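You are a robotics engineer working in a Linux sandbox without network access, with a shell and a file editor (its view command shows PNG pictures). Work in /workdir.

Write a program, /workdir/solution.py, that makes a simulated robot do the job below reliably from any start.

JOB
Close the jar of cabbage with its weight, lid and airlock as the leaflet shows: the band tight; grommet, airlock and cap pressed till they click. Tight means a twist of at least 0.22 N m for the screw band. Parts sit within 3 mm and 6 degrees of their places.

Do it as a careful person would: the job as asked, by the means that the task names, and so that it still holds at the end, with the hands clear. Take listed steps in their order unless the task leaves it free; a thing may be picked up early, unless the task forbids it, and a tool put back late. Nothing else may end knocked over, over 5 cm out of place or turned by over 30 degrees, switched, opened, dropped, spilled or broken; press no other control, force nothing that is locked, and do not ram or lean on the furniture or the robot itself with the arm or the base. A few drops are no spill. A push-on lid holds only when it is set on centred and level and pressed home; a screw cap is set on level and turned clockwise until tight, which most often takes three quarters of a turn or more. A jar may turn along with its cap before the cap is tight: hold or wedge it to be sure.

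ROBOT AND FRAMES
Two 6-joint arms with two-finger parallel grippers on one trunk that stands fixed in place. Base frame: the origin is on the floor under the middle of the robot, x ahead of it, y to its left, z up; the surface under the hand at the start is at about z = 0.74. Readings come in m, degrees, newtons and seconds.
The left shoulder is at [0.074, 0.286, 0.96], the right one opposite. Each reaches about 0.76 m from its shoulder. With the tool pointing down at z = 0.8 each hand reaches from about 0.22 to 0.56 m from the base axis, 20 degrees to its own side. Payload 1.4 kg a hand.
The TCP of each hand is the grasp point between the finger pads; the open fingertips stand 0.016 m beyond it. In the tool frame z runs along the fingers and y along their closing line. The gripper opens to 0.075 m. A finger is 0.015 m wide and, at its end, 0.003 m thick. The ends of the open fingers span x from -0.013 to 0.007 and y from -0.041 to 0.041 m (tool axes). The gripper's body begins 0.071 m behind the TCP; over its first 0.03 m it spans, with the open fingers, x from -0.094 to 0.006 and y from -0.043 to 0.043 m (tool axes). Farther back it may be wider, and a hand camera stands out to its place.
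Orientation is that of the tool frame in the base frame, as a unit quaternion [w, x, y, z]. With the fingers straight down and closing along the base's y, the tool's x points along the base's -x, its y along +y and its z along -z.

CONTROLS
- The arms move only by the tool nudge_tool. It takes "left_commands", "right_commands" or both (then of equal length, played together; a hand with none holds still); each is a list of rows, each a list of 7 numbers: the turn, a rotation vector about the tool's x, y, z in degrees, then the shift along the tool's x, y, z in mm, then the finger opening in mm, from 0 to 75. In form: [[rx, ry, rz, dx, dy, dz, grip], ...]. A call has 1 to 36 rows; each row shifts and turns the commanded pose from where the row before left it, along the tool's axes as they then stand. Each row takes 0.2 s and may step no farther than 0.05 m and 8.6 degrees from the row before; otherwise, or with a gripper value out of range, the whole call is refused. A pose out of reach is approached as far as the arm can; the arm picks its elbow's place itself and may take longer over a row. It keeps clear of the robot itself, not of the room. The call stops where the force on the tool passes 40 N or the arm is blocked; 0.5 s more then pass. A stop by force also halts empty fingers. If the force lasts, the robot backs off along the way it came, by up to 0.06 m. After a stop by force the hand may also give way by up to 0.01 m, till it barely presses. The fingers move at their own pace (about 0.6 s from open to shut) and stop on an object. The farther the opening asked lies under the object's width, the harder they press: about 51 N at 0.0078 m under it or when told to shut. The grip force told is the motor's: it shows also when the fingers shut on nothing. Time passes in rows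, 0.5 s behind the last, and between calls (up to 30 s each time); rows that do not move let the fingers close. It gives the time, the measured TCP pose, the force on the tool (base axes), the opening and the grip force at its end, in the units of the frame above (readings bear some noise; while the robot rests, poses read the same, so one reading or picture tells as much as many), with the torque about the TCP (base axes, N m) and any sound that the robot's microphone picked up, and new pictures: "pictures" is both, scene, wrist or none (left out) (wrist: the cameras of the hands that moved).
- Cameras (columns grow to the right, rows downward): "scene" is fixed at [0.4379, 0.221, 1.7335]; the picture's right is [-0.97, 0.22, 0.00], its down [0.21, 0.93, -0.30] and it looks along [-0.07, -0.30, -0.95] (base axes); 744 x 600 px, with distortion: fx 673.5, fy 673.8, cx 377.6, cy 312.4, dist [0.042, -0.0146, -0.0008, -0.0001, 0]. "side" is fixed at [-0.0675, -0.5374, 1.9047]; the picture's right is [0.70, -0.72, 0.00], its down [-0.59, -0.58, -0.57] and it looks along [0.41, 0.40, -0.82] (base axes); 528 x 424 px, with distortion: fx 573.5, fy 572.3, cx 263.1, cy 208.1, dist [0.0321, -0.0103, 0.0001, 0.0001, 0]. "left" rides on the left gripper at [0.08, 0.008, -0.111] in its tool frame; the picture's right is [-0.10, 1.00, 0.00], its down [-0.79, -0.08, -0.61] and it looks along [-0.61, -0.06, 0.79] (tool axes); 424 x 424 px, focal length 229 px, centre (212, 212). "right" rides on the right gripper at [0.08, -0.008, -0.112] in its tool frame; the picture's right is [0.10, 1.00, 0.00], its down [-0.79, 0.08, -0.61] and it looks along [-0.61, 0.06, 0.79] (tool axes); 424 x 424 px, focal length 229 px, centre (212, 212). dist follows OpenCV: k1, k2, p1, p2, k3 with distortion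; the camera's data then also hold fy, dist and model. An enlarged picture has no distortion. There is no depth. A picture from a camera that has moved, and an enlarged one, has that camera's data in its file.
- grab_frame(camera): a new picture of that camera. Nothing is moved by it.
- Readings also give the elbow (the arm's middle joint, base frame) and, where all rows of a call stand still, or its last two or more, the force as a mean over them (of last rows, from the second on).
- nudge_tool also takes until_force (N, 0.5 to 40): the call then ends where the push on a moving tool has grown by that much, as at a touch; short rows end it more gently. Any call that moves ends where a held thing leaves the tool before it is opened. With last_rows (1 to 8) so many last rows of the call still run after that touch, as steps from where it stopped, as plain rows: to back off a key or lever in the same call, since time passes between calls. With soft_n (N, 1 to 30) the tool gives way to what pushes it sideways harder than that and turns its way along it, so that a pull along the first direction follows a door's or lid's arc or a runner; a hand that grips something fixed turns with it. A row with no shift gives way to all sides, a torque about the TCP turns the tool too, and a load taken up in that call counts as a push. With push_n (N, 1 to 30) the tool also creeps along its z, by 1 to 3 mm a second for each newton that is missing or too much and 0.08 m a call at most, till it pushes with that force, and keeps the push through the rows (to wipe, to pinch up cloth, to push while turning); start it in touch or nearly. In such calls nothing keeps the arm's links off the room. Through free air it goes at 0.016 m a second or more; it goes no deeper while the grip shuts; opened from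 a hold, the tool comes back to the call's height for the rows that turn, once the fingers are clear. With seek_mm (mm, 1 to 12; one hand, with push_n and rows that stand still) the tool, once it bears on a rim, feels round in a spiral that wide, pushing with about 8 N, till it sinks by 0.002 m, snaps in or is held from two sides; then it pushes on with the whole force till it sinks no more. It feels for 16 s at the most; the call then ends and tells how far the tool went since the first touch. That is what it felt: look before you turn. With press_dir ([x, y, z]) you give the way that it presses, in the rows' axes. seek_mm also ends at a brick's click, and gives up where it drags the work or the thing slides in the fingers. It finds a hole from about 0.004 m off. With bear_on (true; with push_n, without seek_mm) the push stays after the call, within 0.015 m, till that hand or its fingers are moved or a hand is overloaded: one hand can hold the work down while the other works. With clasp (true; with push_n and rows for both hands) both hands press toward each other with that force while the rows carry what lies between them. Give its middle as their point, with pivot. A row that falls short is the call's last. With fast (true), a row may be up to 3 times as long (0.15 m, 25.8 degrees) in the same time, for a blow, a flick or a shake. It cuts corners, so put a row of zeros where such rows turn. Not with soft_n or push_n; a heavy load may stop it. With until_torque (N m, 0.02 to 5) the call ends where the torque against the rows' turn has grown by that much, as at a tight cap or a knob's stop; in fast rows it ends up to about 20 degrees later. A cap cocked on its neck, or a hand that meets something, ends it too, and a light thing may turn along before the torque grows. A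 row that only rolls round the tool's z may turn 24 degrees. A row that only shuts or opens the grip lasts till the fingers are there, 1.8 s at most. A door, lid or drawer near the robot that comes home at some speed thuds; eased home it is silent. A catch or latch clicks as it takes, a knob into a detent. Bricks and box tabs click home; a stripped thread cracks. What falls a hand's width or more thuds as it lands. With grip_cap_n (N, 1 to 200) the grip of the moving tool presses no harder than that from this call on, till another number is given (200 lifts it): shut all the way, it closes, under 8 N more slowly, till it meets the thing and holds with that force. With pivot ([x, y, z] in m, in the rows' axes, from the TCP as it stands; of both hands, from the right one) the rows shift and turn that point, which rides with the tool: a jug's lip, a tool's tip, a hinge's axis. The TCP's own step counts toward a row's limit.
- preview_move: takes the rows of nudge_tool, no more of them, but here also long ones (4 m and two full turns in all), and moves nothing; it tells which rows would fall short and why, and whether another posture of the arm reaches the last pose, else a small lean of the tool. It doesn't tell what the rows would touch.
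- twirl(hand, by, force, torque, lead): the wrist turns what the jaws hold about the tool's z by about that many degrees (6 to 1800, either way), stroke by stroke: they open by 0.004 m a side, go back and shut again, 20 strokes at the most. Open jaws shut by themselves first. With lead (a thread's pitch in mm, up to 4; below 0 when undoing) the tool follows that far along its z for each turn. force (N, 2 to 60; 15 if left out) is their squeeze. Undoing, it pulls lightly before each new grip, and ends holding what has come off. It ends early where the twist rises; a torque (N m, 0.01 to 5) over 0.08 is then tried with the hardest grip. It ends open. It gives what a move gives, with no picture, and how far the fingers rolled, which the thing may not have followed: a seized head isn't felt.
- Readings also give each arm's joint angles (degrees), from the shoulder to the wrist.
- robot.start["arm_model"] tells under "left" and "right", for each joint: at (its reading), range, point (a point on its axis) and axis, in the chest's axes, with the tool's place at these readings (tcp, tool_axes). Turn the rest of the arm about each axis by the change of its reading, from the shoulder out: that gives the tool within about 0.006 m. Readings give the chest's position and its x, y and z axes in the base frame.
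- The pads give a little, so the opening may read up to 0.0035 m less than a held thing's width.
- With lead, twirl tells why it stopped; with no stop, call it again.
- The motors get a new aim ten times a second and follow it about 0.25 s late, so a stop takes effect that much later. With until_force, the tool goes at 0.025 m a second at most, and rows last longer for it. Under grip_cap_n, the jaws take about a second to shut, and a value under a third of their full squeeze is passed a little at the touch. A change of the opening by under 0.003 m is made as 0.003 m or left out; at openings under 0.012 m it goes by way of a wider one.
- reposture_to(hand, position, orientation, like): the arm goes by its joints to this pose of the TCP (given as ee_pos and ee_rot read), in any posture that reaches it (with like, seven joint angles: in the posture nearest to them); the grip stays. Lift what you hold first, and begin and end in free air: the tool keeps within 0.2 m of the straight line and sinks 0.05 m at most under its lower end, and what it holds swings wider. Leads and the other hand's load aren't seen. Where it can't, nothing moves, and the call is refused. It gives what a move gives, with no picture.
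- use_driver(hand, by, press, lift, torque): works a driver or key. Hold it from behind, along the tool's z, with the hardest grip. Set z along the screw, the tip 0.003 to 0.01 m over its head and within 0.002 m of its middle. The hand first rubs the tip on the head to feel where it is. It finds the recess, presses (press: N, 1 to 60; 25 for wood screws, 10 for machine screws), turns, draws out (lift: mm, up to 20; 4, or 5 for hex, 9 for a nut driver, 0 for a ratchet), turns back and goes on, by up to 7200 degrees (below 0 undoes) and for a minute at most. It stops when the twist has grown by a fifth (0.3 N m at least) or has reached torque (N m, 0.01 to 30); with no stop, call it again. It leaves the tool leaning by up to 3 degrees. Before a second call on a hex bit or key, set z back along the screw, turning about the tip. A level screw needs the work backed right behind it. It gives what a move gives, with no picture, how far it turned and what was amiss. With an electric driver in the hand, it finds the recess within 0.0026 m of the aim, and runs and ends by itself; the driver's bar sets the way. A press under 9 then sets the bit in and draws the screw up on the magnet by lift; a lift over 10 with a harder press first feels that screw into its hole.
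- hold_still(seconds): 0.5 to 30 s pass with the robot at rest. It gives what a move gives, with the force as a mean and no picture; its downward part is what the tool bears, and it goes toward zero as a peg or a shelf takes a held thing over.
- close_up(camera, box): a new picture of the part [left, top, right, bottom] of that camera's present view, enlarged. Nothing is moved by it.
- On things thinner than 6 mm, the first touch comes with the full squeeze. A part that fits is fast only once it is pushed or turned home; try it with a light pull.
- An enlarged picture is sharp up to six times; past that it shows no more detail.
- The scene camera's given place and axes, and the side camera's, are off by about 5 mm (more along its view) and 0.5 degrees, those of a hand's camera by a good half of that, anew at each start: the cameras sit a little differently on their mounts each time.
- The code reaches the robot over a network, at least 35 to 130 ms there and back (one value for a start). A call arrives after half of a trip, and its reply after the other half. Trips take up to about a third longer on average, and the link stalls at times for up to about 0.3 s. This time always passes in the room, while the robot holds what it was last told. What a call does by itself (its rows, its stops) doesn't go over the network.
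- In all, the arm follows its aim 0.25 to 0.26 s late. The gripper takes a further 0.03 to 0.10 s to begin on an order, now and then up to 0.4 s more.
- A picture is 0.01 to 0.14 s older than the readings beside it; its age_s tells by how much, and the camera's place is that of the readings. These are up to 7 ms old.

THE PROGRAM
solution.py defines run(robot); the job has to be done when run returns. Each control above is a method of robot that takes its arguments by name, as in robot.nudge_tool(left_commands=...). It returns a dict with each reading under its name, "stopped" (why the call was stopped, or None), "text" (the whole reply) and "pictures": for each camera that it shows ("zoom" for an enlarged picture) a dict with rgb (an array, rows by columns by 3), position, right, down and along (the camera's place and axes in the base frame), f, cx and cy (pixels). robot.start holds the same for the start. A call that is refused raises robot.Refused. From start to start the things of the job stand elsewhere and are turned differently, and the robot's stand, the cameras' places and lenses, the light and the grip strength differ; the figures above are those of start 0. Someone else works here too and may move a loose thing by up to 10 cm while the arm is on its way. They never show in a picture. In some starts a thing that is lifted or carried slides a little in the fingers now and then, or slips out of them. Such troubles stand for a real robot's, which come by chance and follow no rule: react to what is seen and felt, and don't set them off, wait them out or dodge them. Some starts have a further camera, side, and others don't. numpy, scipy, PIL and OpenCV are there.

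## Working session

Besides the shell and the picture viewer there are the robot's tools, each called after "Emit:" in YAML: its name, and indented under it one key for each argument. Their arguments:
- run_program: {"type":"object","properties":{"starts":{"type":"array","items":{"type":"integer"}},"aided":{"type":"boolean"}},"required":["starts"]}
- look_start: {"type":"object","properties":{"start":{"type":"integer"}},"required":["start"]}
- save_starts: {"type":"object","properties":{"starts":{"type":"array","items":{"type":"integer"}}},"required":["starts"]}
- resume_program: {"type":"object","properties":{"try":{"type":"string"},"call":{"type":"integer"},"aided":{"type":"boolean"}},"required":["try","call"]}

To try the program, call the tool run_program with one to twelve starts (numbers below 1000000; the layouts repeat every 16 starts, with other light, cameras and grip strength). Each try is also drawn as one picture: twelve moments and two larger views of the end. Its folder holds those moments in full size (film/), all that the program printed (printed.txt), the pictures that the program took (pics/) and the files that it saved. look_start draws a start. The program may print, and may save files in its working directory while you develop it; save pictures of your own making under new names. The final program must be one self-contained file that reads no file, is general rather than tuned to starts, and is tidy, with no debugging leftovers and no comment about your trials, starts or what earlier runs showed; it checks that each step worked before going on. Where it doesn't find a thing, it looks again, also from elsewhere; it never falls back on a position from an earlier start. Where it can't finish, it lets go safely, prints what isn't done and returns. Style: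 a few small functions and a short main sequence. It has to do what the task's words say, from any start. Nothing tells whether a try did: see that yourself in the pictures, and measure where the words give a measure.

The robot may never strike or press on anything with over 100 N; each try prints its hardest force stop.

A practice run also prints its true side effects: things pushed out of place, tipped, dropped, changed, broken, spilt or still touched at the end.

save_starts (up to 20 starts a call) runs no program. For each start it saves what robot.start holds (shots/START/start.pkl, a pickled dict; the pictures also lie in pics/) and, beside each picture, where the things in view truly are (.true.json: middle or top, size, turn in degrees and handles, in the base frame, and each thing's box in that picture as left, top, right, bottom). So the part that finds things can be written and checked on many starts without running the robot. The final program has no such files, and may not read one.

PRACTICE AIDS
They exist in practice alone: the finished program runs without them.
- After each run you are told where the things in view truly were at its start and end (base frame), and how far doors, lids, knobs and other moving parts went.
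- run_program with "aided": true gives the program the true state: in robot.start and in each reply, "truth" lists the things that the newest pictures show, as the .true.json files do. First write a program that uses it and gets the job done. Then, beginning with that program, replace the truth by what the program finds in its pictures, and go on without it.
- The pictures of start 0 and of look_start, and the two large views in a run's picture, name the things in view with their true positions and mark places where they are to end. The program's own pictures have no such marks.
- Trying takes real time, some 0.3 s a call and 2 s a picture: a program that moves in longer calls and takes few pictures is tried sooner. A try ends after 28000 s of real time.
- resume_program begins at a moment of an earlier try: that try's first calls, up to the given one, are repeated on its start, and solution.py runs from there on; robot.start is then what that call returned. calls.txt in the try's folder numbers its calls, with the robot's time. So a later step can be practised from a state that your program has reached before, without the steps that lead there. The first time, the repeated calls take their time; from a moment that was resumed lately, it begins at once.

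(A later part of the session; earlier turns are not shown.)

View /tmp/m.png

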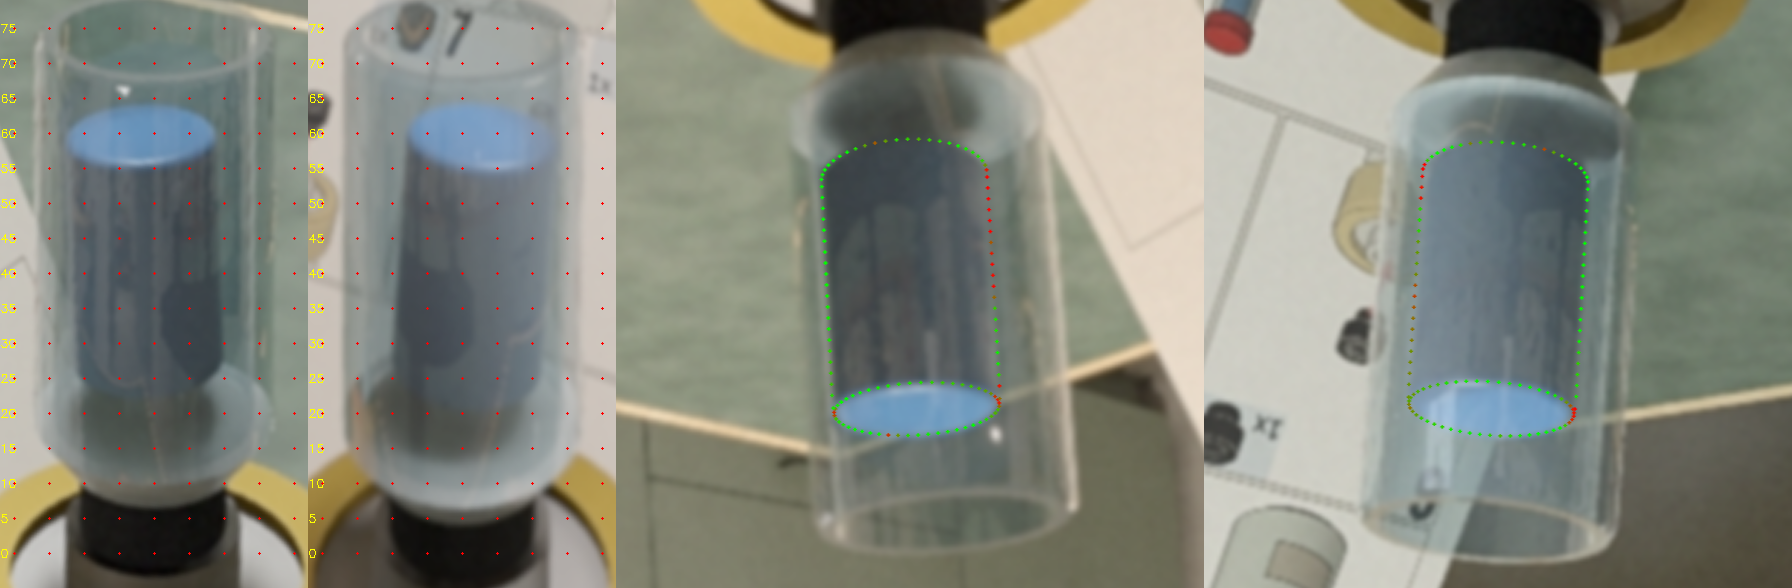

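```bash
cd /workdir && ls src dev && wc -l src/*.py && cat dev/mk.sh && cat src/f_arm.py
```

```text
dev:
b1.py
bad.py
base0.py
bundle.py
calls.py
cmdq.py
common.py
ed.py
fake.py
g0.py
g1.py
g2.py
g3.py
ik0.py
j1.py
j2.py
j3.py
jumps.py
kin0.py
lib.py
mk.sh
mont.py
obs.py
obs2.py
p1.py
p10.py
p11.py
p12.py
p2.py
p20.py
p3.py
p4.py
p5.py
p6.py
p7.py
p8.py
p9.py
phys.py
q1.py
q2.py
q3.py
q4.py
q5.py
r1.py
r2.py
r3.py
reg.pkl
s1.py
s1.sh
s2.py
shapes0.py
show.py
sl.py
sum.sh
t1.py
t10.py
t11.py
t2.py
t3.py
t4.py
t5.py
t6.py
t7.py
t8.py
t9.py
vis0.py
w1.py
wrap.py

src:
a_geom.py
b_shapes.py
c_view.py
d_parts.py
e_room.py
f_arm.py
g_plan.py
h_find.py
i_handle.py
j_fasten.py
  138 src/a_geom.py
  184 src/b_shapes.py
  179 src/c_view.py
   46 src/d_parts.py
  214 src/e_room.py
  250 src/f_arm.py
  141 src/g_plan.py
  178 src/h_find.py
  247 src/i_handle.py
  224 src/j_fasten.py
 1801 total
#!/bin/bash
# usage: mk.sh probe.py  -> solution.py = src + probe + wrapper
cd /workdir; cat src/*.py $@ dev/wrap.py > solution.py; python3 -m py_compile solution.py
# ---------------------------------------------------------------- moving an arm

Load = namedtuple('Load', 'name pose width opening')  # a held part, its pose in the tool frame, and its grasp


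def hand_balls(opening):
    """Balls (x, y, z, radius) in the tool frame that enclose the gripper and its camera, with a margin."""
    balls = []
    for z in (16, 12, 8, 3, -3, -10, -19, -30, -42, -56):
        back, thick = Fingers.section(z)
        balls += [(x, s * (opening / 2 / MM + y), z, (16 - z) / 16) for s in (1, -1) for y in (0, thick)
                  for x in np.linspace(back, 6, 3 + int(-back / 14))]
    balls += [(x, y, -86, 22) for x in (-82, -57, -32, -7) for y in (-32, 0, 32)]
    balls += [(-44, 0, -120, 42), (-44, 0, -160, 42), (20, 0, -128, 16), (55, 0, -125, 16), (92, 0, -122, 26)]
    return np.array(balls) * MM


class Arm(Camera):
    """One arm with its camera: where it is told to be, where it truly is, and what it holds."""

    def __init__(self, robot, side):
        super().__init__(robot, side)
        self.side, self.other, self.clicks, self.mishaps = side, None, 0, []
        self.note(robot.start)
        self.aim, self.meant, self.grip, self.load = self.joints, self.joints, self.width, None
        self.offsets, self.lead, self.sightings = np.zeros(6), np.zeros(6), []
        self.mount = self.told_mount = np.linalg.inv(fk(side, self.joints)) @ self.told

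    def note(self, reply):
        self.reply, self.width = reply, reply[self.side + '_width']
        self.joints = ik(self.side, read_pose(reply, self.side))
        heard = reply.get('heard') or ''
        self.clicks += heard.count('snap') + heard.count('click') - heard.count('pop')

    @property
    def gripping(self):
        return self.reply[self.side + '_grip_force'] > 3 and self.width > MM

    def pose(self, q=None):
        """The true pose of the tool when the joints read q."""
        return shifted(fk(self.side, (self.joints if q is None else q) + self.offsets), self.shift)

    @property
    def goal(self):
        """Where the command means the tool to be."""
        return self.pose(self.meant)

    def solve(self, T):
        return ik(self.side, shifted(T, -self.shift)) - self.offsets

    def leeway(self, q):
        """How far the joints, as read and in truth, are from their limits and the elbow from being stretched."""
        gaps = [np.minimum(p - LIMITS[:, 0], LIMITS[:, 1] - p).min(-1) for p in (q, q + self.offsets)]
        return np.min([*gaps, 0.6 * (q[..., 2] - 32 * RAD)], 0)

    def strength(self, q, point):
        """The greatest downward force at a point that the joints keep up without counting as blocked."""
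        levers = [np.cross(F[..., :3, :3] @ axis, point - self.shift - F[..., :3, 3])[..., 2]
                  for F, axis in zip(chain(self.side, q + self.offsets), AXES)]
        leads = -np.stack(levers, -1) / STIFFNESS
        spare = np.where(leads > 0, LIMITS[:, 1] - q, q - LIMITS[:, 0])
        return (np.minimum(spare, 0.185) / (np.abs(leads) + 1e-9)).min(-1)

    def misgiving(self, q):
        """How near postures are to those in which a step has just gone wrong."""
        return sum(np.exp(-norm(q - posture) ** 2 / 0.4) for posture in self.mishaps)

    def balls(self, q):
        """Centres and radii of balls that enclose the arm, the hand and its load."""
        *joints, tool = chain(self.side, q + self.offsets)
        hand, load = hand_balls(self.grip), self.load
        if load:
            hand = np.r_[hand, np.pad(carry(load.pose, SHAPES[load.name].hull[::2]), ((0, 0), (0, 1)))]
        elbow, wrist, knuckle = (F[..., None, :3, 3] for F in joints[2:5])
        links = [elbow + np.linspace(0, 1, 5)[:, None] * (wrist - elbow), knuckle]
        return np.concatenate([carry(tool, hand[:, :3]), *links], -2) + self.shift, np.r_[hand[:, 3], [0.05] * 6]

    def clearance(self, room, q):
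        """The least gap between the arm in the postures q and all around it."""
        centres, radii = self.balls(q)
        theirs, their_radii = self.other.balls(self.other.joints)
        distance, nearest = cKDTree(theirs).query(centres, distance_upper_bound=0.17)
        return (np.minimum(room.gap(centres), distance - np.r_[their_radii, 0][nearest] - 0.025) - radii).min(-1)

    def play(self, path, pace=30 * MM, **options):
        """Runs the command through these postures, pace a row at most. Tells whether it got to the end."""
        aims = [self.aim]
        for q in path:
            poses = fk(self.side, np.linspace(aims[-1], q, 9))
            step = 8 * np.abs([difference(A, B) for A, B in zip(poses, poses[1:])]).max(0)
            aims += list(np.linspace(aims[-1], q, 2 + int(max(norm(step[:3]) / pace, norm(step[3:]) / min(0.12, 6 * pace))))[1:])
        poses = fk(self.side, np.array(aims))
        steps = np.linalg.inv(poses[:-1]) @ poses[1:]
        rows = np.c_[rotvec(steps[:, :3, :3]) / RAD, steps[:, :3, 3] / MM, np.full(len(steps), np.clip(self.grip / MM, 0, 75))]
        for first in range(0, len(rows), 36):
            self.note(self.robot.nudge_tool(**{self.side + '_commands': rows[first:first + 36].tolist()}, **options))
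            if self.reply['stopped'] or 'now the measured one' in self.reply['text']:
                self.aim, self.meant, self.lead = self.joints, self.joints, np.zeros(6)
                return False
        self.aim, self.meant = aims[-1], aims[-1] - self.lead
        return True

    def move(self, path, pace=30 * MM, **options):
        if not self.play(path, pace, **options):
            raise Failed(f'the {self.side} arm was stopped: {self.reply["stopped"] or "out of reach"}')

    def glide(self, T, pace=8 * MM, **options):
        """Moves the tool straight to T."""
        path = self.solve(between(self.goal, T, np.linspace(0, 1, 2 + int(norm(difference(T, self.goal)[:3]) / pace))[1:]))
        self.move(np.clip(path + self.lead, *(LIMITS + [RAD, -RAD]).T), 1.5 * pace, **options)

    def settle(self, T, tolerance=0.8 * MM, tries=10, push=np.inf):
        """Brings the tool to T against the joints' friction and sag, unless something pushes it up this hard."""
        self.glide(T)
        for _ in range(tries):
            error = difference(T, self.pose())
            if norm(error * [1, 1, 0.7, 0.03, 0.03, 0.03]) < tolerance or self.reply[self.side + '_force'][2] > push:
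                break
            self.correct(error)
            self.glide(T)

    def correct(self, error):
        """Lets the command lead the goal by this much more, sparing the shoulder, which sticks the most."""
        J, weights = jacobian(self.side, self.joints), np.repeat([1, 0.01], 3)
        step = np.linalg.solve(J.T * weights @ J + np.diag([0, 0.01, 0, 0, 0, 0]) + 1e-5 * np.eye(6), J.T * weights @ error)
        self.lead = np.clip(self.lead + step, -3 * RAD, 3 * RAD)

    def bear(self, poses, force, point, ahead=0.0):
        """Runs the tool through poses, but at its present height less ahead, pressing down at a point by its joints' springs."""
        path = []
        for T in poses:
            T = shifted(T, UP * ((self.pose() - T)[2, 3] - ahead))
            q, wrench = self.solve(T), -force * np.r_[UP, np.cross(point - T[:3, 3], UP)]
            path.append(q + self.lead + jacobian(self.side, q + self.offsets).T @ wrench / STIFFNESS)
        return self.play(path, 12 * MM)

    def relax(self):
        self.play([self.joints + self.lead], 10 * MM)

    def set_grip(self, opening, force=None):
        self.grip = opening
        self.play([self.aim], **({'grip_cap_n': force} if force else {}))

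    def detours(self, q):
        """The posture q, postures above and behind it, and a tucked one."""
        T = self.pose(q)
        ways = self.solve(np.array([shifted(T, up * UP - back * T[:3, 2]) for up, back in
                                    ((0.05, 0), (0.11, 0), (0, 0.06), (0.07, 0.06), (0.18, 0.04), (0.25, 0.1))]))
        return [q, *ways[self.leeway(ways) > 2 * RAD], np.r_[q[0], np.radians([-15, 85, 70, 0, 0])]]

    def route(self, room, goal):
        """The shortest way to a posture that keeps well clear of everything, or None."""
        stops = [self.detours(self.joints), self.detours(goal)]
        ends = np.array([self.joints, goal])
        tight = self.clearance(room, ends)

        @cache
        def berth(a, b):
            """The widest berth that a leg keeps, allowing for its ends being near to things."""
            postures = np.linspace(a, b, 2 + int(np.abs(np.subtract(a, b)).max() / (2 * RAD)))
            gaps, away = self.clearance(room, postures), norm(self.pose(postures)[:, None, :3, 3] - self.pose(ends)[:, :3, 3])
            return np.maximum(gaps, ((gaps[:, None] - tight + 0.15 * abs(tight) + MM) / (7 * away + 1e-6)).max(1)).min()

        ways = sorted(([ends[0], a, b, goal] for a, b in product(*stops)),
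                      key=lambda way: norm(np.diff(way, axis=0) * [2, 2, 2, 1, 1, 0.5]).sum())
        for wanted, way in product((0.035, 0.015, 0.005), ways):
            if all(berth(tuple(a), tuple(b)) > wanted for a, b in zip(way, way[1:])):
                return way[1:]

    def travel(self, room, *goals):
        """Goes to the first of these postures to which there is a clear way."""
        way = next(filter(None, (self.route(room, goal) for goal in goals)), None)
        if way is None:
            raise Failed(f'the {self.side} arm has no clear way')
        self.lead = np.zeros(6)
        self.move(np.repeat(way, 2, 0)[:-1])
        if np.abs(self.joints - self.aim).max() > 2 * RAD:
            self.aim = self.joints
            self.move(way[-1:])

    def park(self, room):
        """Gets out of the way and out of the cameras' sight; a load stays over the table."""
        rest = np.radians([25, 5, 95, 70, 0, 0] if self.load else [80, -15, 95, 70, 0, 0]) * [SIDES[self.side], 1, 1, 1, 1, 1]
        if np.abs(self.joints - rest).max() > 3 * RAD:
            self.travel(room, rest)

    def vantages(self, room, point, dips, distances):
        """Postures from which the hand's camera sees a point, and its lines of sight."""
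        az, dip, distance = (v.ravel() for v in np.meshgrid(np.arange(-120, 121, 10) * RAD, np.radians(dips), distances))
        sights = heading(az) * np.cos(dip)[:, None] - UP * np.sin(dip)[:, None]
        R = leaning(az, 68 * RAD - dip)
        q = self.solve(frame(R, point - distance[:, None] * sights - R @ self.mount[:3, 3]))
        good = np.flatnonzero(self.leeway(q) > 5 * RAD)
        good = good[self.clearance(room, q[good]) > 0.02] if len(good) else good
        return q[good], sights[good]

    def place(self, told=None):
        if told is not None:
            self.joints = ik(self.side, told @ np.linalg.inv(self.told_mount))
        return self.pose() @ self.mount

    def screens(self):
        return [(Fingers(arm.width), arm.pose()) for arm in (self, self.other)]

    def find_fingers(self):
        """Corrects the camera's place on the hand by the outline of the fingers."""
        self.set_grip(0.04)
        view = self.look(self.pose()[:3, 3], 0.04)
        T, fingers, view.screens = self.pose(), Fingers(self.width), []
        tried = sweep(view, fingers, [shifted(T, view.R[:, 2] * d * MM) for d in (-6, -3, 0, 3, 6)], 0.01)
        match = max((fit([view], fingers, S, belief(0.005, 1e-4)) for S in tried), key=lambda m: m.evidence)
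        if match.share > 0.4:
            self.mount = shifted(self.mount, (T - match.pose)[:3, 3] @ T[:3, :3])

    def find_itself(self, room):
        """Corrects the arm's pose by the boards that its camera sees from near by."""
        if self.sightings:
            self.calibrate()
        view, count = self.look().favour(COLOURS[BOARDS[0]]), len(self.sightings)
        view.screens += [(SHAPES[name], T) for name, T in room.items() if name in PARTS + ['jar']]
        doubt = 0.07 if not count else 0.03 if count < 3 else 0.01
        for name, T in room.ground().items():
            board, sight = SHAPES[name], T[:3, 3] - view.eye
            if norm(sight) < 0.5 and unit(sight)[2] < -0.4 and view.outline(board, T)[-1] > 0.45:
                turns = [turned(T, UP * a * doubt, T[:3, 3]) for a in np.linspace(-2, 2, 9)]
                tried = sweep(view, board, [shifted(S, view.R[:, 2] * d * doubt) for S in turns for d in (-0.3, 0, 0.3)], doubt)
                prior = belief(0.4 * doubt, 1.5 * doubt, 1.5 * doubt)
                match = max((fit([view], board, S, prior, slack=4 * MM) for S in tried[:3]), key=lambda m: m.evidence)
                match = fit([view], board, match.pose, prior)
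                if match.share > 0.7:
                    self.sightings.append((self.joints, np.linalg.inv(self.pose()) @ match.pose, T))
        if len(self.sightings) > count:
            self.calibrate()
            view.camera = self.place()
            self.gains = self.gains * balance(view, room)

    def calibrate(self):
        """Fits joint offsets and a shift to the sightings, those from postures like the present one counting most."""
        q, seen, true = map(np.array, zip(*self.sightings))
        spread = np.outer(0.4 + norm(q - self.joints), [2 * MM, 2 * MM, 1.2 * MM, 0.004, 0.004, 0.008])

        def misfit(x):
            T = shifted(fk(self.side, q + x[:6]), x[6:]) @ seen
            errors = np.c_[(T - true)[:, :3, 3], rotvec(T[:, :3, :3] @ np.swapaxes(true[:, :3, :3], 1, 2))]
            return np.r_[(errors / spread).ravel(), x / np.r_[np.radians([1.5, 1.5, 1.5, 5, 5, 5]), [0.02] * 3]]

        x = least_squares(misfit, np.r_[self.offsets, self.shift], loss='soft_l1').x
        self.offsets, self.shift = x[:6], x[6:]
```

```bash
cd /workdir && cat src/g_plan.py src/h_find.py
```

```text
# ---------------------------------------------------------------- choosing a grasp

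# walls that the pads can meet (mm): from which height to which, how far off the axis their middle is, how wide they are,
# and how much is to be said against them
Wall = namedtuple('Wall', 'low high offset width drawback', defaults=[0])
WALLS = {'weight': [Wall(12, 21, 0, 14), Wall(1, 10, 0, 42)],
         'ring': [Wall(5, 9, 22.5, 7), Wall(5, 9, -22.5, 7), Wall(5, 9, 0, 52, 3)],
         'lid': [Wall(7, 16, 0, 25), Wall(5, 7, 0, 52)], 'band': [Wall(0, 20, 0, 60)],
         'grommet': [Wall(8, 17, 0, 21), Wall(2, 8, 0, 14)], 'body': [Wall(20, 74, 0, 34), Wall(2, 13, 0, 9)],
         'bell': [Wall(0, 31, 0, 22)], 'cap': [Wall(0, 12, 0, 41)]}
SQUEEZE = {'weight': 25, 'ring': 15, 'lid': 25, 'band': 25, 'grommet': 15, 'body': 15, 'bell': 10, 'cap': 15}  # N

# what a part sits on, and the heights of its foot above that one's foot (mm):
# at the first touch, from which on it may be let go, at which it is let go, and when home
Seat = namedtuple('Seat', 'base touch entered release home')
SEATS = {'weight': Seat('jar', 162, 152, 141, 137.7), 'ring': Seat('jar', 162, 160.5, 159.5, 157),
         'lid': Seat('ring', 9, 6.5, 4, 4), 'band': Seat('jar', 168, 159, 155, 150), 'grommet': Seat('lid', 16, 12.5, 9.5, 8),
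         'body': Seat('grommet', 17, 9, 5, 3), 'bell': Seat('body', 74, 64, 54, 27), 'cap': Seat('body', 74, 70.5, 67.5, 66)}

Grasps = namedtuple('Grasps', 'poses width opening merit')  # tool poses in a part's frame, by way of holding and by spin
Move = namedtuple('Move', 'value arm width opening pick place')  # place: where the part goes, None for its seat
FAIR = 1.0  # a move of this value is worth no rest on the way


def mouth(room, name):
    return carry(room[name], UP * SHAPES[name].height / 2)


def seat_pose(room, name, height):
    """The pose of a part whose foot stands this many mm above the foot of its base."""
    base = SEATS[name].base
    return frame(p=mouth(room, base) + UP * (height * MM - SHAPES[base].height + SHAPES[name].height / 2))


def backed(T, distance):
    return shifted(T, -distance * T[..., :3, 2])


def spun(G):
    """Tool poses in a part's frame, spun about its axis."""
    return frame(rot(np.outer(np.arange(0, 360, 12) * RAD, UP))) @ G[..., None, :, :]


@cache
def grasps(name):
    """The ways to hold a part; their merit grows with the length of wall that lies well within the pads."""
    shape, ways = SHAPES[name], []
    for wall in WALLS[name]:
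        opening = min(wall.width + (10 if wall.width < 15 else 14), 75) * MM
        balls, line = hand_balls(opening), np.arange(wall.low + 0.25, wall.high, 0.5)[:, None] * UP * MM - UP * shape.height / 2
        for lean, height, depth in product(np.arange(-144, 145, 6) * RAD, np.linspace(0.1, 0.9, 3 + len(line) // 40), (2, 4, 7, 12)):
            R = leaning(0.0, lean)
            G = frame(R, line[int(height * len(line))] + R @ [-np.clip(6 * lean, -2, 3), wall.offset, depth - 16] * MM)
            x, _, z = carry(np.linalg.inv(G), line).T / MM
            cover = 0.5 * np.clip(np.min([7.5 - x, 0.55 * (16 - z), 0.7 * (x - Fingers.section(z)[0]) + 1.5], 0), 0, 4).sum()
            if cover > 2.5 and min((shape.gap(carry(backed(G, d), balls[:, :3])) - balls[:, 3]).min() for d in (0, 0.01, 0.02)) > MM:
                awkward = np.interp(abs(lean / RAD - 15), [0, 45, 150], [0, 0.7, 1.2]) + wall.drawback
                ways.append((G, wall.width * MM, opening, 0.5 * np.log(min(cover, 60) / 20) - awkward))
    G, width, opening, merit = map(np.array, zip(*ways))
    return Grasps(spun(G), width, opening, merit - merit.max())


def rate(arms, room, ways, T, wanted=True):
    """How well each arm can take a part at T or leave it there, by way and by spin; -inf where it can't."""
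    poses, values = T @ ways.poses, np.full((len(arms), *ways.poses.shape[:2]), -np.inf)
    for width, opening in set(zip(ways.width, ways.opening)):
        wide, shut = hand_balls(opening), hand_balls(width)
        lowest = (poses[..., 2, :] @ np.c_[wide[:, :3], np.ones(len(wide))].T - wide[:, 3]).min(-1)
        tried = np.nonzero(((ways.width == width) & wanted)[:, None] & (lowest > TABLE) & (poses[..., 2, 2] < 0.2))
        tool = poses[tried]
        stops = np.array([tool, backed(tool, 0.025), backed(tool, 0.06), shifted(tool, 0.04 * UP)])
        postures = np.array([arm.solve(stops) for arm in arms])
        free = np.array([arm.leeway(q).min(0) for arm, q in zip(arms, postures)])
        gap = np.where(free.max(0) > 2 * RAD, 3 * MM, 0)
        for stop, hand in zip([*stops, tool, tool], [wide[::5], wide[::2], wide[::2], shut[::2], shut[:40], wide]):
            alive = gap > 0.5 * MM
            gap[alive] = np.minimum(gap[alive], (room.gap(carry(stop[alive], hand[:, :3])) - hand[:, 3]).min(-1))
        strain = [0.5 * q[:, 4] ** 2 + 0.15 * q[:, 5] ** 2 + arm.misgiving(q) for arm, q in zip(arms, postures[:, 0])]
        values[:, tried[0], tried[1]] = np.where((gap > 0.5 * MM) & (free > 2 * RAD),
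                                                 0.3 * gap / MM + 3 * np.minimum(free, 0.15) - strain, -np.inf)
    return values


def rate_seat(arms, room, ways, name):
    """As rate, for the grasps with which the hand's camera has a good view of the seat."""
    lean = np.arctan2(-ways.poses[:, 0, 2, 0], -ways.poses[:, 0, 2, 2]) / RAD
    values = rate(arms, room, ways, seat_pose(room, name, SEATS[name].release), lean > -14)
    return values - np.interp(lean, [-12, 0, 64, 100], [0.5, 0, 0, 0.7])[:, None]


def free_spots(room):
    """Places with room around them: the best on the table to either side, and the best on the lid board."""
    P = np.array([(x, y, 0) for x in np.arange(0.32, 0.53, 0.02) for y in np.arange(-0.4, 0.41, 0.02)])
    P[:, 2] = room.level(P)
    P = P[(room.level(P[:, None] + 0.04 * heading(np.arange(8) * np.pi / 4)) == P[:, 2:]).all(1)]
    free = np.min([SHAPES[name].gap(carry(np.linalg.inv(T), P + 0.02 * UP)) * (0.6 if name in ('jar', 'leaflet') else 1)
                   for name, T in room.items() if name != 'lid board'], 0)
    score = np.minimum(free, 0.08) - 0.15 * np.abs(P[:, 0] - 0.39) - 0.08 * np.abs(np.abs(P[:, 1]) - 0.15)
    raised, left = P[:, 2] > TABLE, P[:, 1] > room['jar'][1, 3]
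    zones = [zone & (free > 0.03) for zone in (raised, ~raised & left, ~raised & ~left)]
    return [P[zone][score[zone].argmax()] for zone in zones if zone.any()]


def rests(room, name, tilts=None, drop=0.0):
    """Poses in which a part can be let go: those in which it stays, or with given tilts and this far over the ground."""
    tilts = tilts or [tilt for tilt in (0, 90) if tilt in RESTS[name] and (name, tilt) != ('body', 0)]
    axes = [np.sin(tilt * RAD) * heading(az) + np.cos(tilt * RAD) * UP for tilt in tilts
            for az in np.arange(8 if tilt else 1) * np.pi / 4]
    poses = [posed(spot, axis) for spot in free_spots(room) for axis in axes]
    return [shifted(T, UP * (drop + T[2, 3] - carry(T, SHAPES[name].hull)[:, 2].min())) for T in poses]


def best_move(arms, ways, here, there, place=None):
    value = here.max(2) + there.max(2) + ways.merit
    a, w = np.unravel_index(value.argmax(), value.shape)
    return Move(value[a, w], arms[a], ways.width[w], ways.opening[w], ways.poses[w, here[a, w].argmax()], place)


def plan(arms, room, name):
    """The first move of the best way to take a part to its seat, with up to two rests on the way; None if there is none.

    A flat part that lies upside down is let go steeply tilted, so that it tips over."""
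    ways, others = grasps(name), room.without(name)
    here, seat = rate(arms, others, ways, room[name]), rate_seat(arms, others, ways, name)
    move = best_move(arms, ways, here, seat)
    if move.value < FAIR and here.max() > -np.inf:
        places = rests(others, name)
        tables = [rate(arms, others, ways, T) for T in places]
        worth = [best_move(arms, ways, table, seat).value for table in tables]
        for table, T, value in zip(tables, places, worth):
            onward = max(min(best_move(arms, ways, table, further).value, v) for further, v in zip(tables, worth))
            first = best_move(arms, ways, here, table, T)
            value = min(first.value + 0.5, max(value, onward - 0.7)) + 0.1 * first.value - 0.7 - norm((T - room[name])[:2, 3])
            move = max(move, first._replace(value=value), key=lambda m: m.value)
    for tilt, drop in ((45, 0.002), (60, 0.015), (70, 0.03)):
        if move.value == -np.inf and room[name][2, 2] < np.cos(tilt * RAD):
            moves = [best_move(arms, ways, here, rate(arms, others, ways, T), T) for T in rests(others, name, [tilt], drop)]
            move = max([move, *moves], key=lambda m: m.value)
    return move if move.value > -np.inf else None




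# ---------------------------------------------------------------- finding the things

class Cell:
    """The robot's arms and fixed cameras, and what they know of the room."""

    def __init__(self, robot):
        self.arms, self.room = [Arm(robot, side) for side in SIDES], Room()
        self.arms[0].other, self.arms[1].other = self.arms[::-1]
        self.cameras = [Camera(robot, name) for name in ('scene', 'side') if name in robot.start['pictures']]
        self.scene, self.refusal = self.cameras[0], robot.Refused

    @property
    def clicks(self):
        """How many parts have been heard to click in and not out again."""
        return sum(arm.clicks for arm in self.arms)

    def pause(self):
        """After a mishap: takes the strain off the arms and notes the postures they were in."""
        for arm in self.arms:
            arm.relax()
            arm.mishaps.append(arm.joints)

    def park(self):
        for arm in sorted(self.arms, key=lambda arm: arm.load is not None):
            arm.park(self.room)


def candidates(camera, room, name, overview):
    """The poses of a thing at the spots where its colour shows, the best first."""
    matches = []
    for spot in islice(spots(overview, room, name), 5):
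        if camera.sees(spot) and all(norm(spot - m.pose[:3, 3]) > 1.3 * SHAPES[name].size or m.share < 0.5 for m in matches):
            matches.append(recognise([camera.look(spot, max(0.06, 1.3 * SHAPES[name].size))], room, name, spot)[0])
            if matches[-1].share > 0.7 or name in ('leaflet', 'jar'):
                break
    return [match.pose for match in sorted(matches, key=lambda match: -match.evidence) if match.share > 0.25]


def find(cell, name, overview):
    """The pose of a large thing, by the scene camera or else by another."""
    for camera in cell.cameras:
        for T in candidates(camera, cell.room, name, overview if camera is cell.scene else camera.look()):
            return T
    raise Failed(f'the {name} was not found')


def survey(cell):
    """Finds the boards, by them the scene camera's errors, and then all the other things."""
    room, scene = cell.room, cell.scene
    cell.park()
    overview = scene.look()
    for name in BOARDS:
        room[name] = find(cell, name, overview)
    sight = np.mean([unit(room[name][:3, 3] - overview.eye) for name in BOARDS], 0)
    scene.gains = balance(overview, room)
    scene.shift = sight / sight[2] * np.average([TABLE + Board.height / 2 - room[name][2, 3] for name in BOARDS], weights=[2, 1])
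    overview = scene.look()
    for name in BOARDS:
        room[name] = room.rested(name, shifted(room[name], scene.shift), overview.eye)
    for name in ('leaflet', 'jar'):
        room[name] = find(cell, name, overview)
    for name in ('cap', 'bell', 'ring', 'band', 'lid', 'weight', 'body', 'grommet'):
        room.update({name: T for T in candidates(scene, room, name, overview)[:1]})


def warm_up(arm, room):
    """Finds the errors of an arm's readings by looking at the boards from several postures."""
    arm.find_fingers()
    near, far = sorted(room.ground().values(), key=lambda T: -T[1, 3] * SIDES[arm.side])
    for board, dip, distance, swing in ((near, 55, 0.38, 0), (near, 40, 0.3, 35), (far, 45, 0.34, 0), (near, 55, 0.28, -25)):
        postures, sights = arm.vantages(room, board[:3, 3], dip + np.array([-10, 0, 10]), [distance, distance + 0.05])
        if len(postures):
            wish = rot(swing * RAD * UP) @ unit((board[:3, 3] - shoulder(arm.side)) * [1, 1, 0]) - UP * np.tan(dip * RAD)
            arm.travel(room, postures[np.argmax(sights @ wish)])
            arm.find_itself(room)
    arm.park(room)


def match_jar(camera, room, spot, reach):
    """The jar, with what is on it, near a spot."""
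    stack, T = room.stack()
    T = shifted(T, (spot - T[:3, 3]) * [1, 1, 0])
    view = camera.look(T[:3, 3] - 0.04 * UP, 0.115)
    seen = view.at_height(view.pixel(sweep(view, stack, [T], reach)[0][:3, 3]), T[2, 3])
    return fit([view], stack, frame(p=seen), belief([0.02, 0.02, 1e-3], 1e-4), slack=2 * MM)


def follow_jar(cell):
    """Looks whether the jar stands where it did, and finds it again if it does not."""
    room = cell.room
    names, T = room.stacked(), room.stack()[1]
    match = match_jar(cell.scene, room, T[:3, 3], 0.012)
    for camera, enough in zip(cell.cameras, (0.48, 0.35)):
        if match.share < enough:
            others = [match_jar(camera, room, spot, 0.04) for spot in islice(spots(camera.look(), room.ground(), 'jar'), 2)]
            match = max([match, *others], key=lambda m: m.evidence)
    if match.share < 0.3:
        raise Failed('the jar was not found')
    room.update({name: shifted(room[name], (match.pose - T)[:3, 3] * [1, 1, 0]) for name in names})


def take_stock(cell):
    """Clears the cameras' sight and looks whether the jar or a board has been moved."""
    room = cell.room
    cell.park()
    follow_jar(cell)
    overview = cell.scene.look()
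    overview.screens = [(SHAPES[name], room[name]) for name in room.stacked()]
    for name in BOARDS:
        if judge(overview, SHAPES[name], room[name])[0] < 0.4:
            room[name] = room.rested(name, find(cell, name, overview), overview.eye)


def look_closely(cell, name, views):
    """A picture of a part from near by, from a side that the other views don't show; None if no hand gets near."""
    room, options = cell.room, []
    point = room[name][:3, 3]
    seen_from = unit(point - np.array([view.eye for view in views]))
    for arm in cell.arms:
        postures, sights = arm.vantages(room, point, [30, 42, 55], [0.2, 0.25])
        rays = point - sights[:, None] * np.arange(0.03, 0.2, 0.01)[:, None]
        unhindered = np.minimum(room.without(name).gap(rays).min(1) / SHAPES[name].size, 0.8)
        value = 2 * unhindered - (sights @ seen_from.T).max(1) - 3 * norm((arm.pose(postures) @ arm.mount)[:, :3, 3] - point)
        value += 0.7 * np.abs(sights @ room[name][:3, 2]) * (name == 'bell')
        options += [(v, arm, q) for v, q in zip(value - 0.4 * postures[:, 4] ** 2 - abs(point[1] - shoulder(arm.side)[1]), postures)]
    if not options:
        return None
    options.sort(key=lambda option: -option[0])
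    arm = options[0][1]
    arm.other.park(room)
    arm.travel(room, *[q for _, holder, q in options if holder is arm][:30:6])
    arm.find_itself(room)
    return arm.look_at(room, name, 0.025)


def examine(cell, name):
    """Looks at a part from more and more sides till it is clear how it lies; tells whether it is there at all."""
    room = cell.room
    cell.park()
    views = [cell.scene.look_at(room, name, 0.025)]
    for enough in (0.42 if name == 'body' else 0.55, 0.35, 0.35):
        views.append(look_closely(cell, name, views))
        if views[-1] is None:
            return len(views) > 2
        best, *others = recognise(views, room, name, room[name][:3, 3])
        if best.share < enough:
            return len(views) > 2
        room[name] = best.pose
        if all(m.evidence < best.evidence - 1.5 for m in others if angle(m.pose[:3, 2], best.pose[:3, 2]) > 25 * RAD):
            break
    return True


def guesses(cell, name):
    """Where a part may be: where it was, then wherever the fixed cameras and the hands' cameras show its colour."""
    room = cell.room
    if name in room:
        yield room[name]
    for camera in cell.cameras:
        cell.park()
        yield from candidates(camera, room.fixtures(), name, camera.look())[:3]
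    for arm, y in product(cell.arms, (0.35, 0.1)):
        postures, sights = arm.vantages(room, np.array([0.45, y * SIDES[arm.side], TABLE]), [55, 65], [0.38, 0.44])
        if len(postures):
            arm.other.park(room)
            arm.travel(room, postures[sights[:, 0].argmax()])
            yield from candidates(arm, room.fixtures(), name, arm.look())[:2]


def locate(cell, name):
    for T in guesses(cell, name):
        cell.room[name] = T
        if cell.scene.sees(T[:3, 3]) and examine(cell, name):
            return
        del cell.room[name]
    raise Failed(f'the {name} was not found')
```

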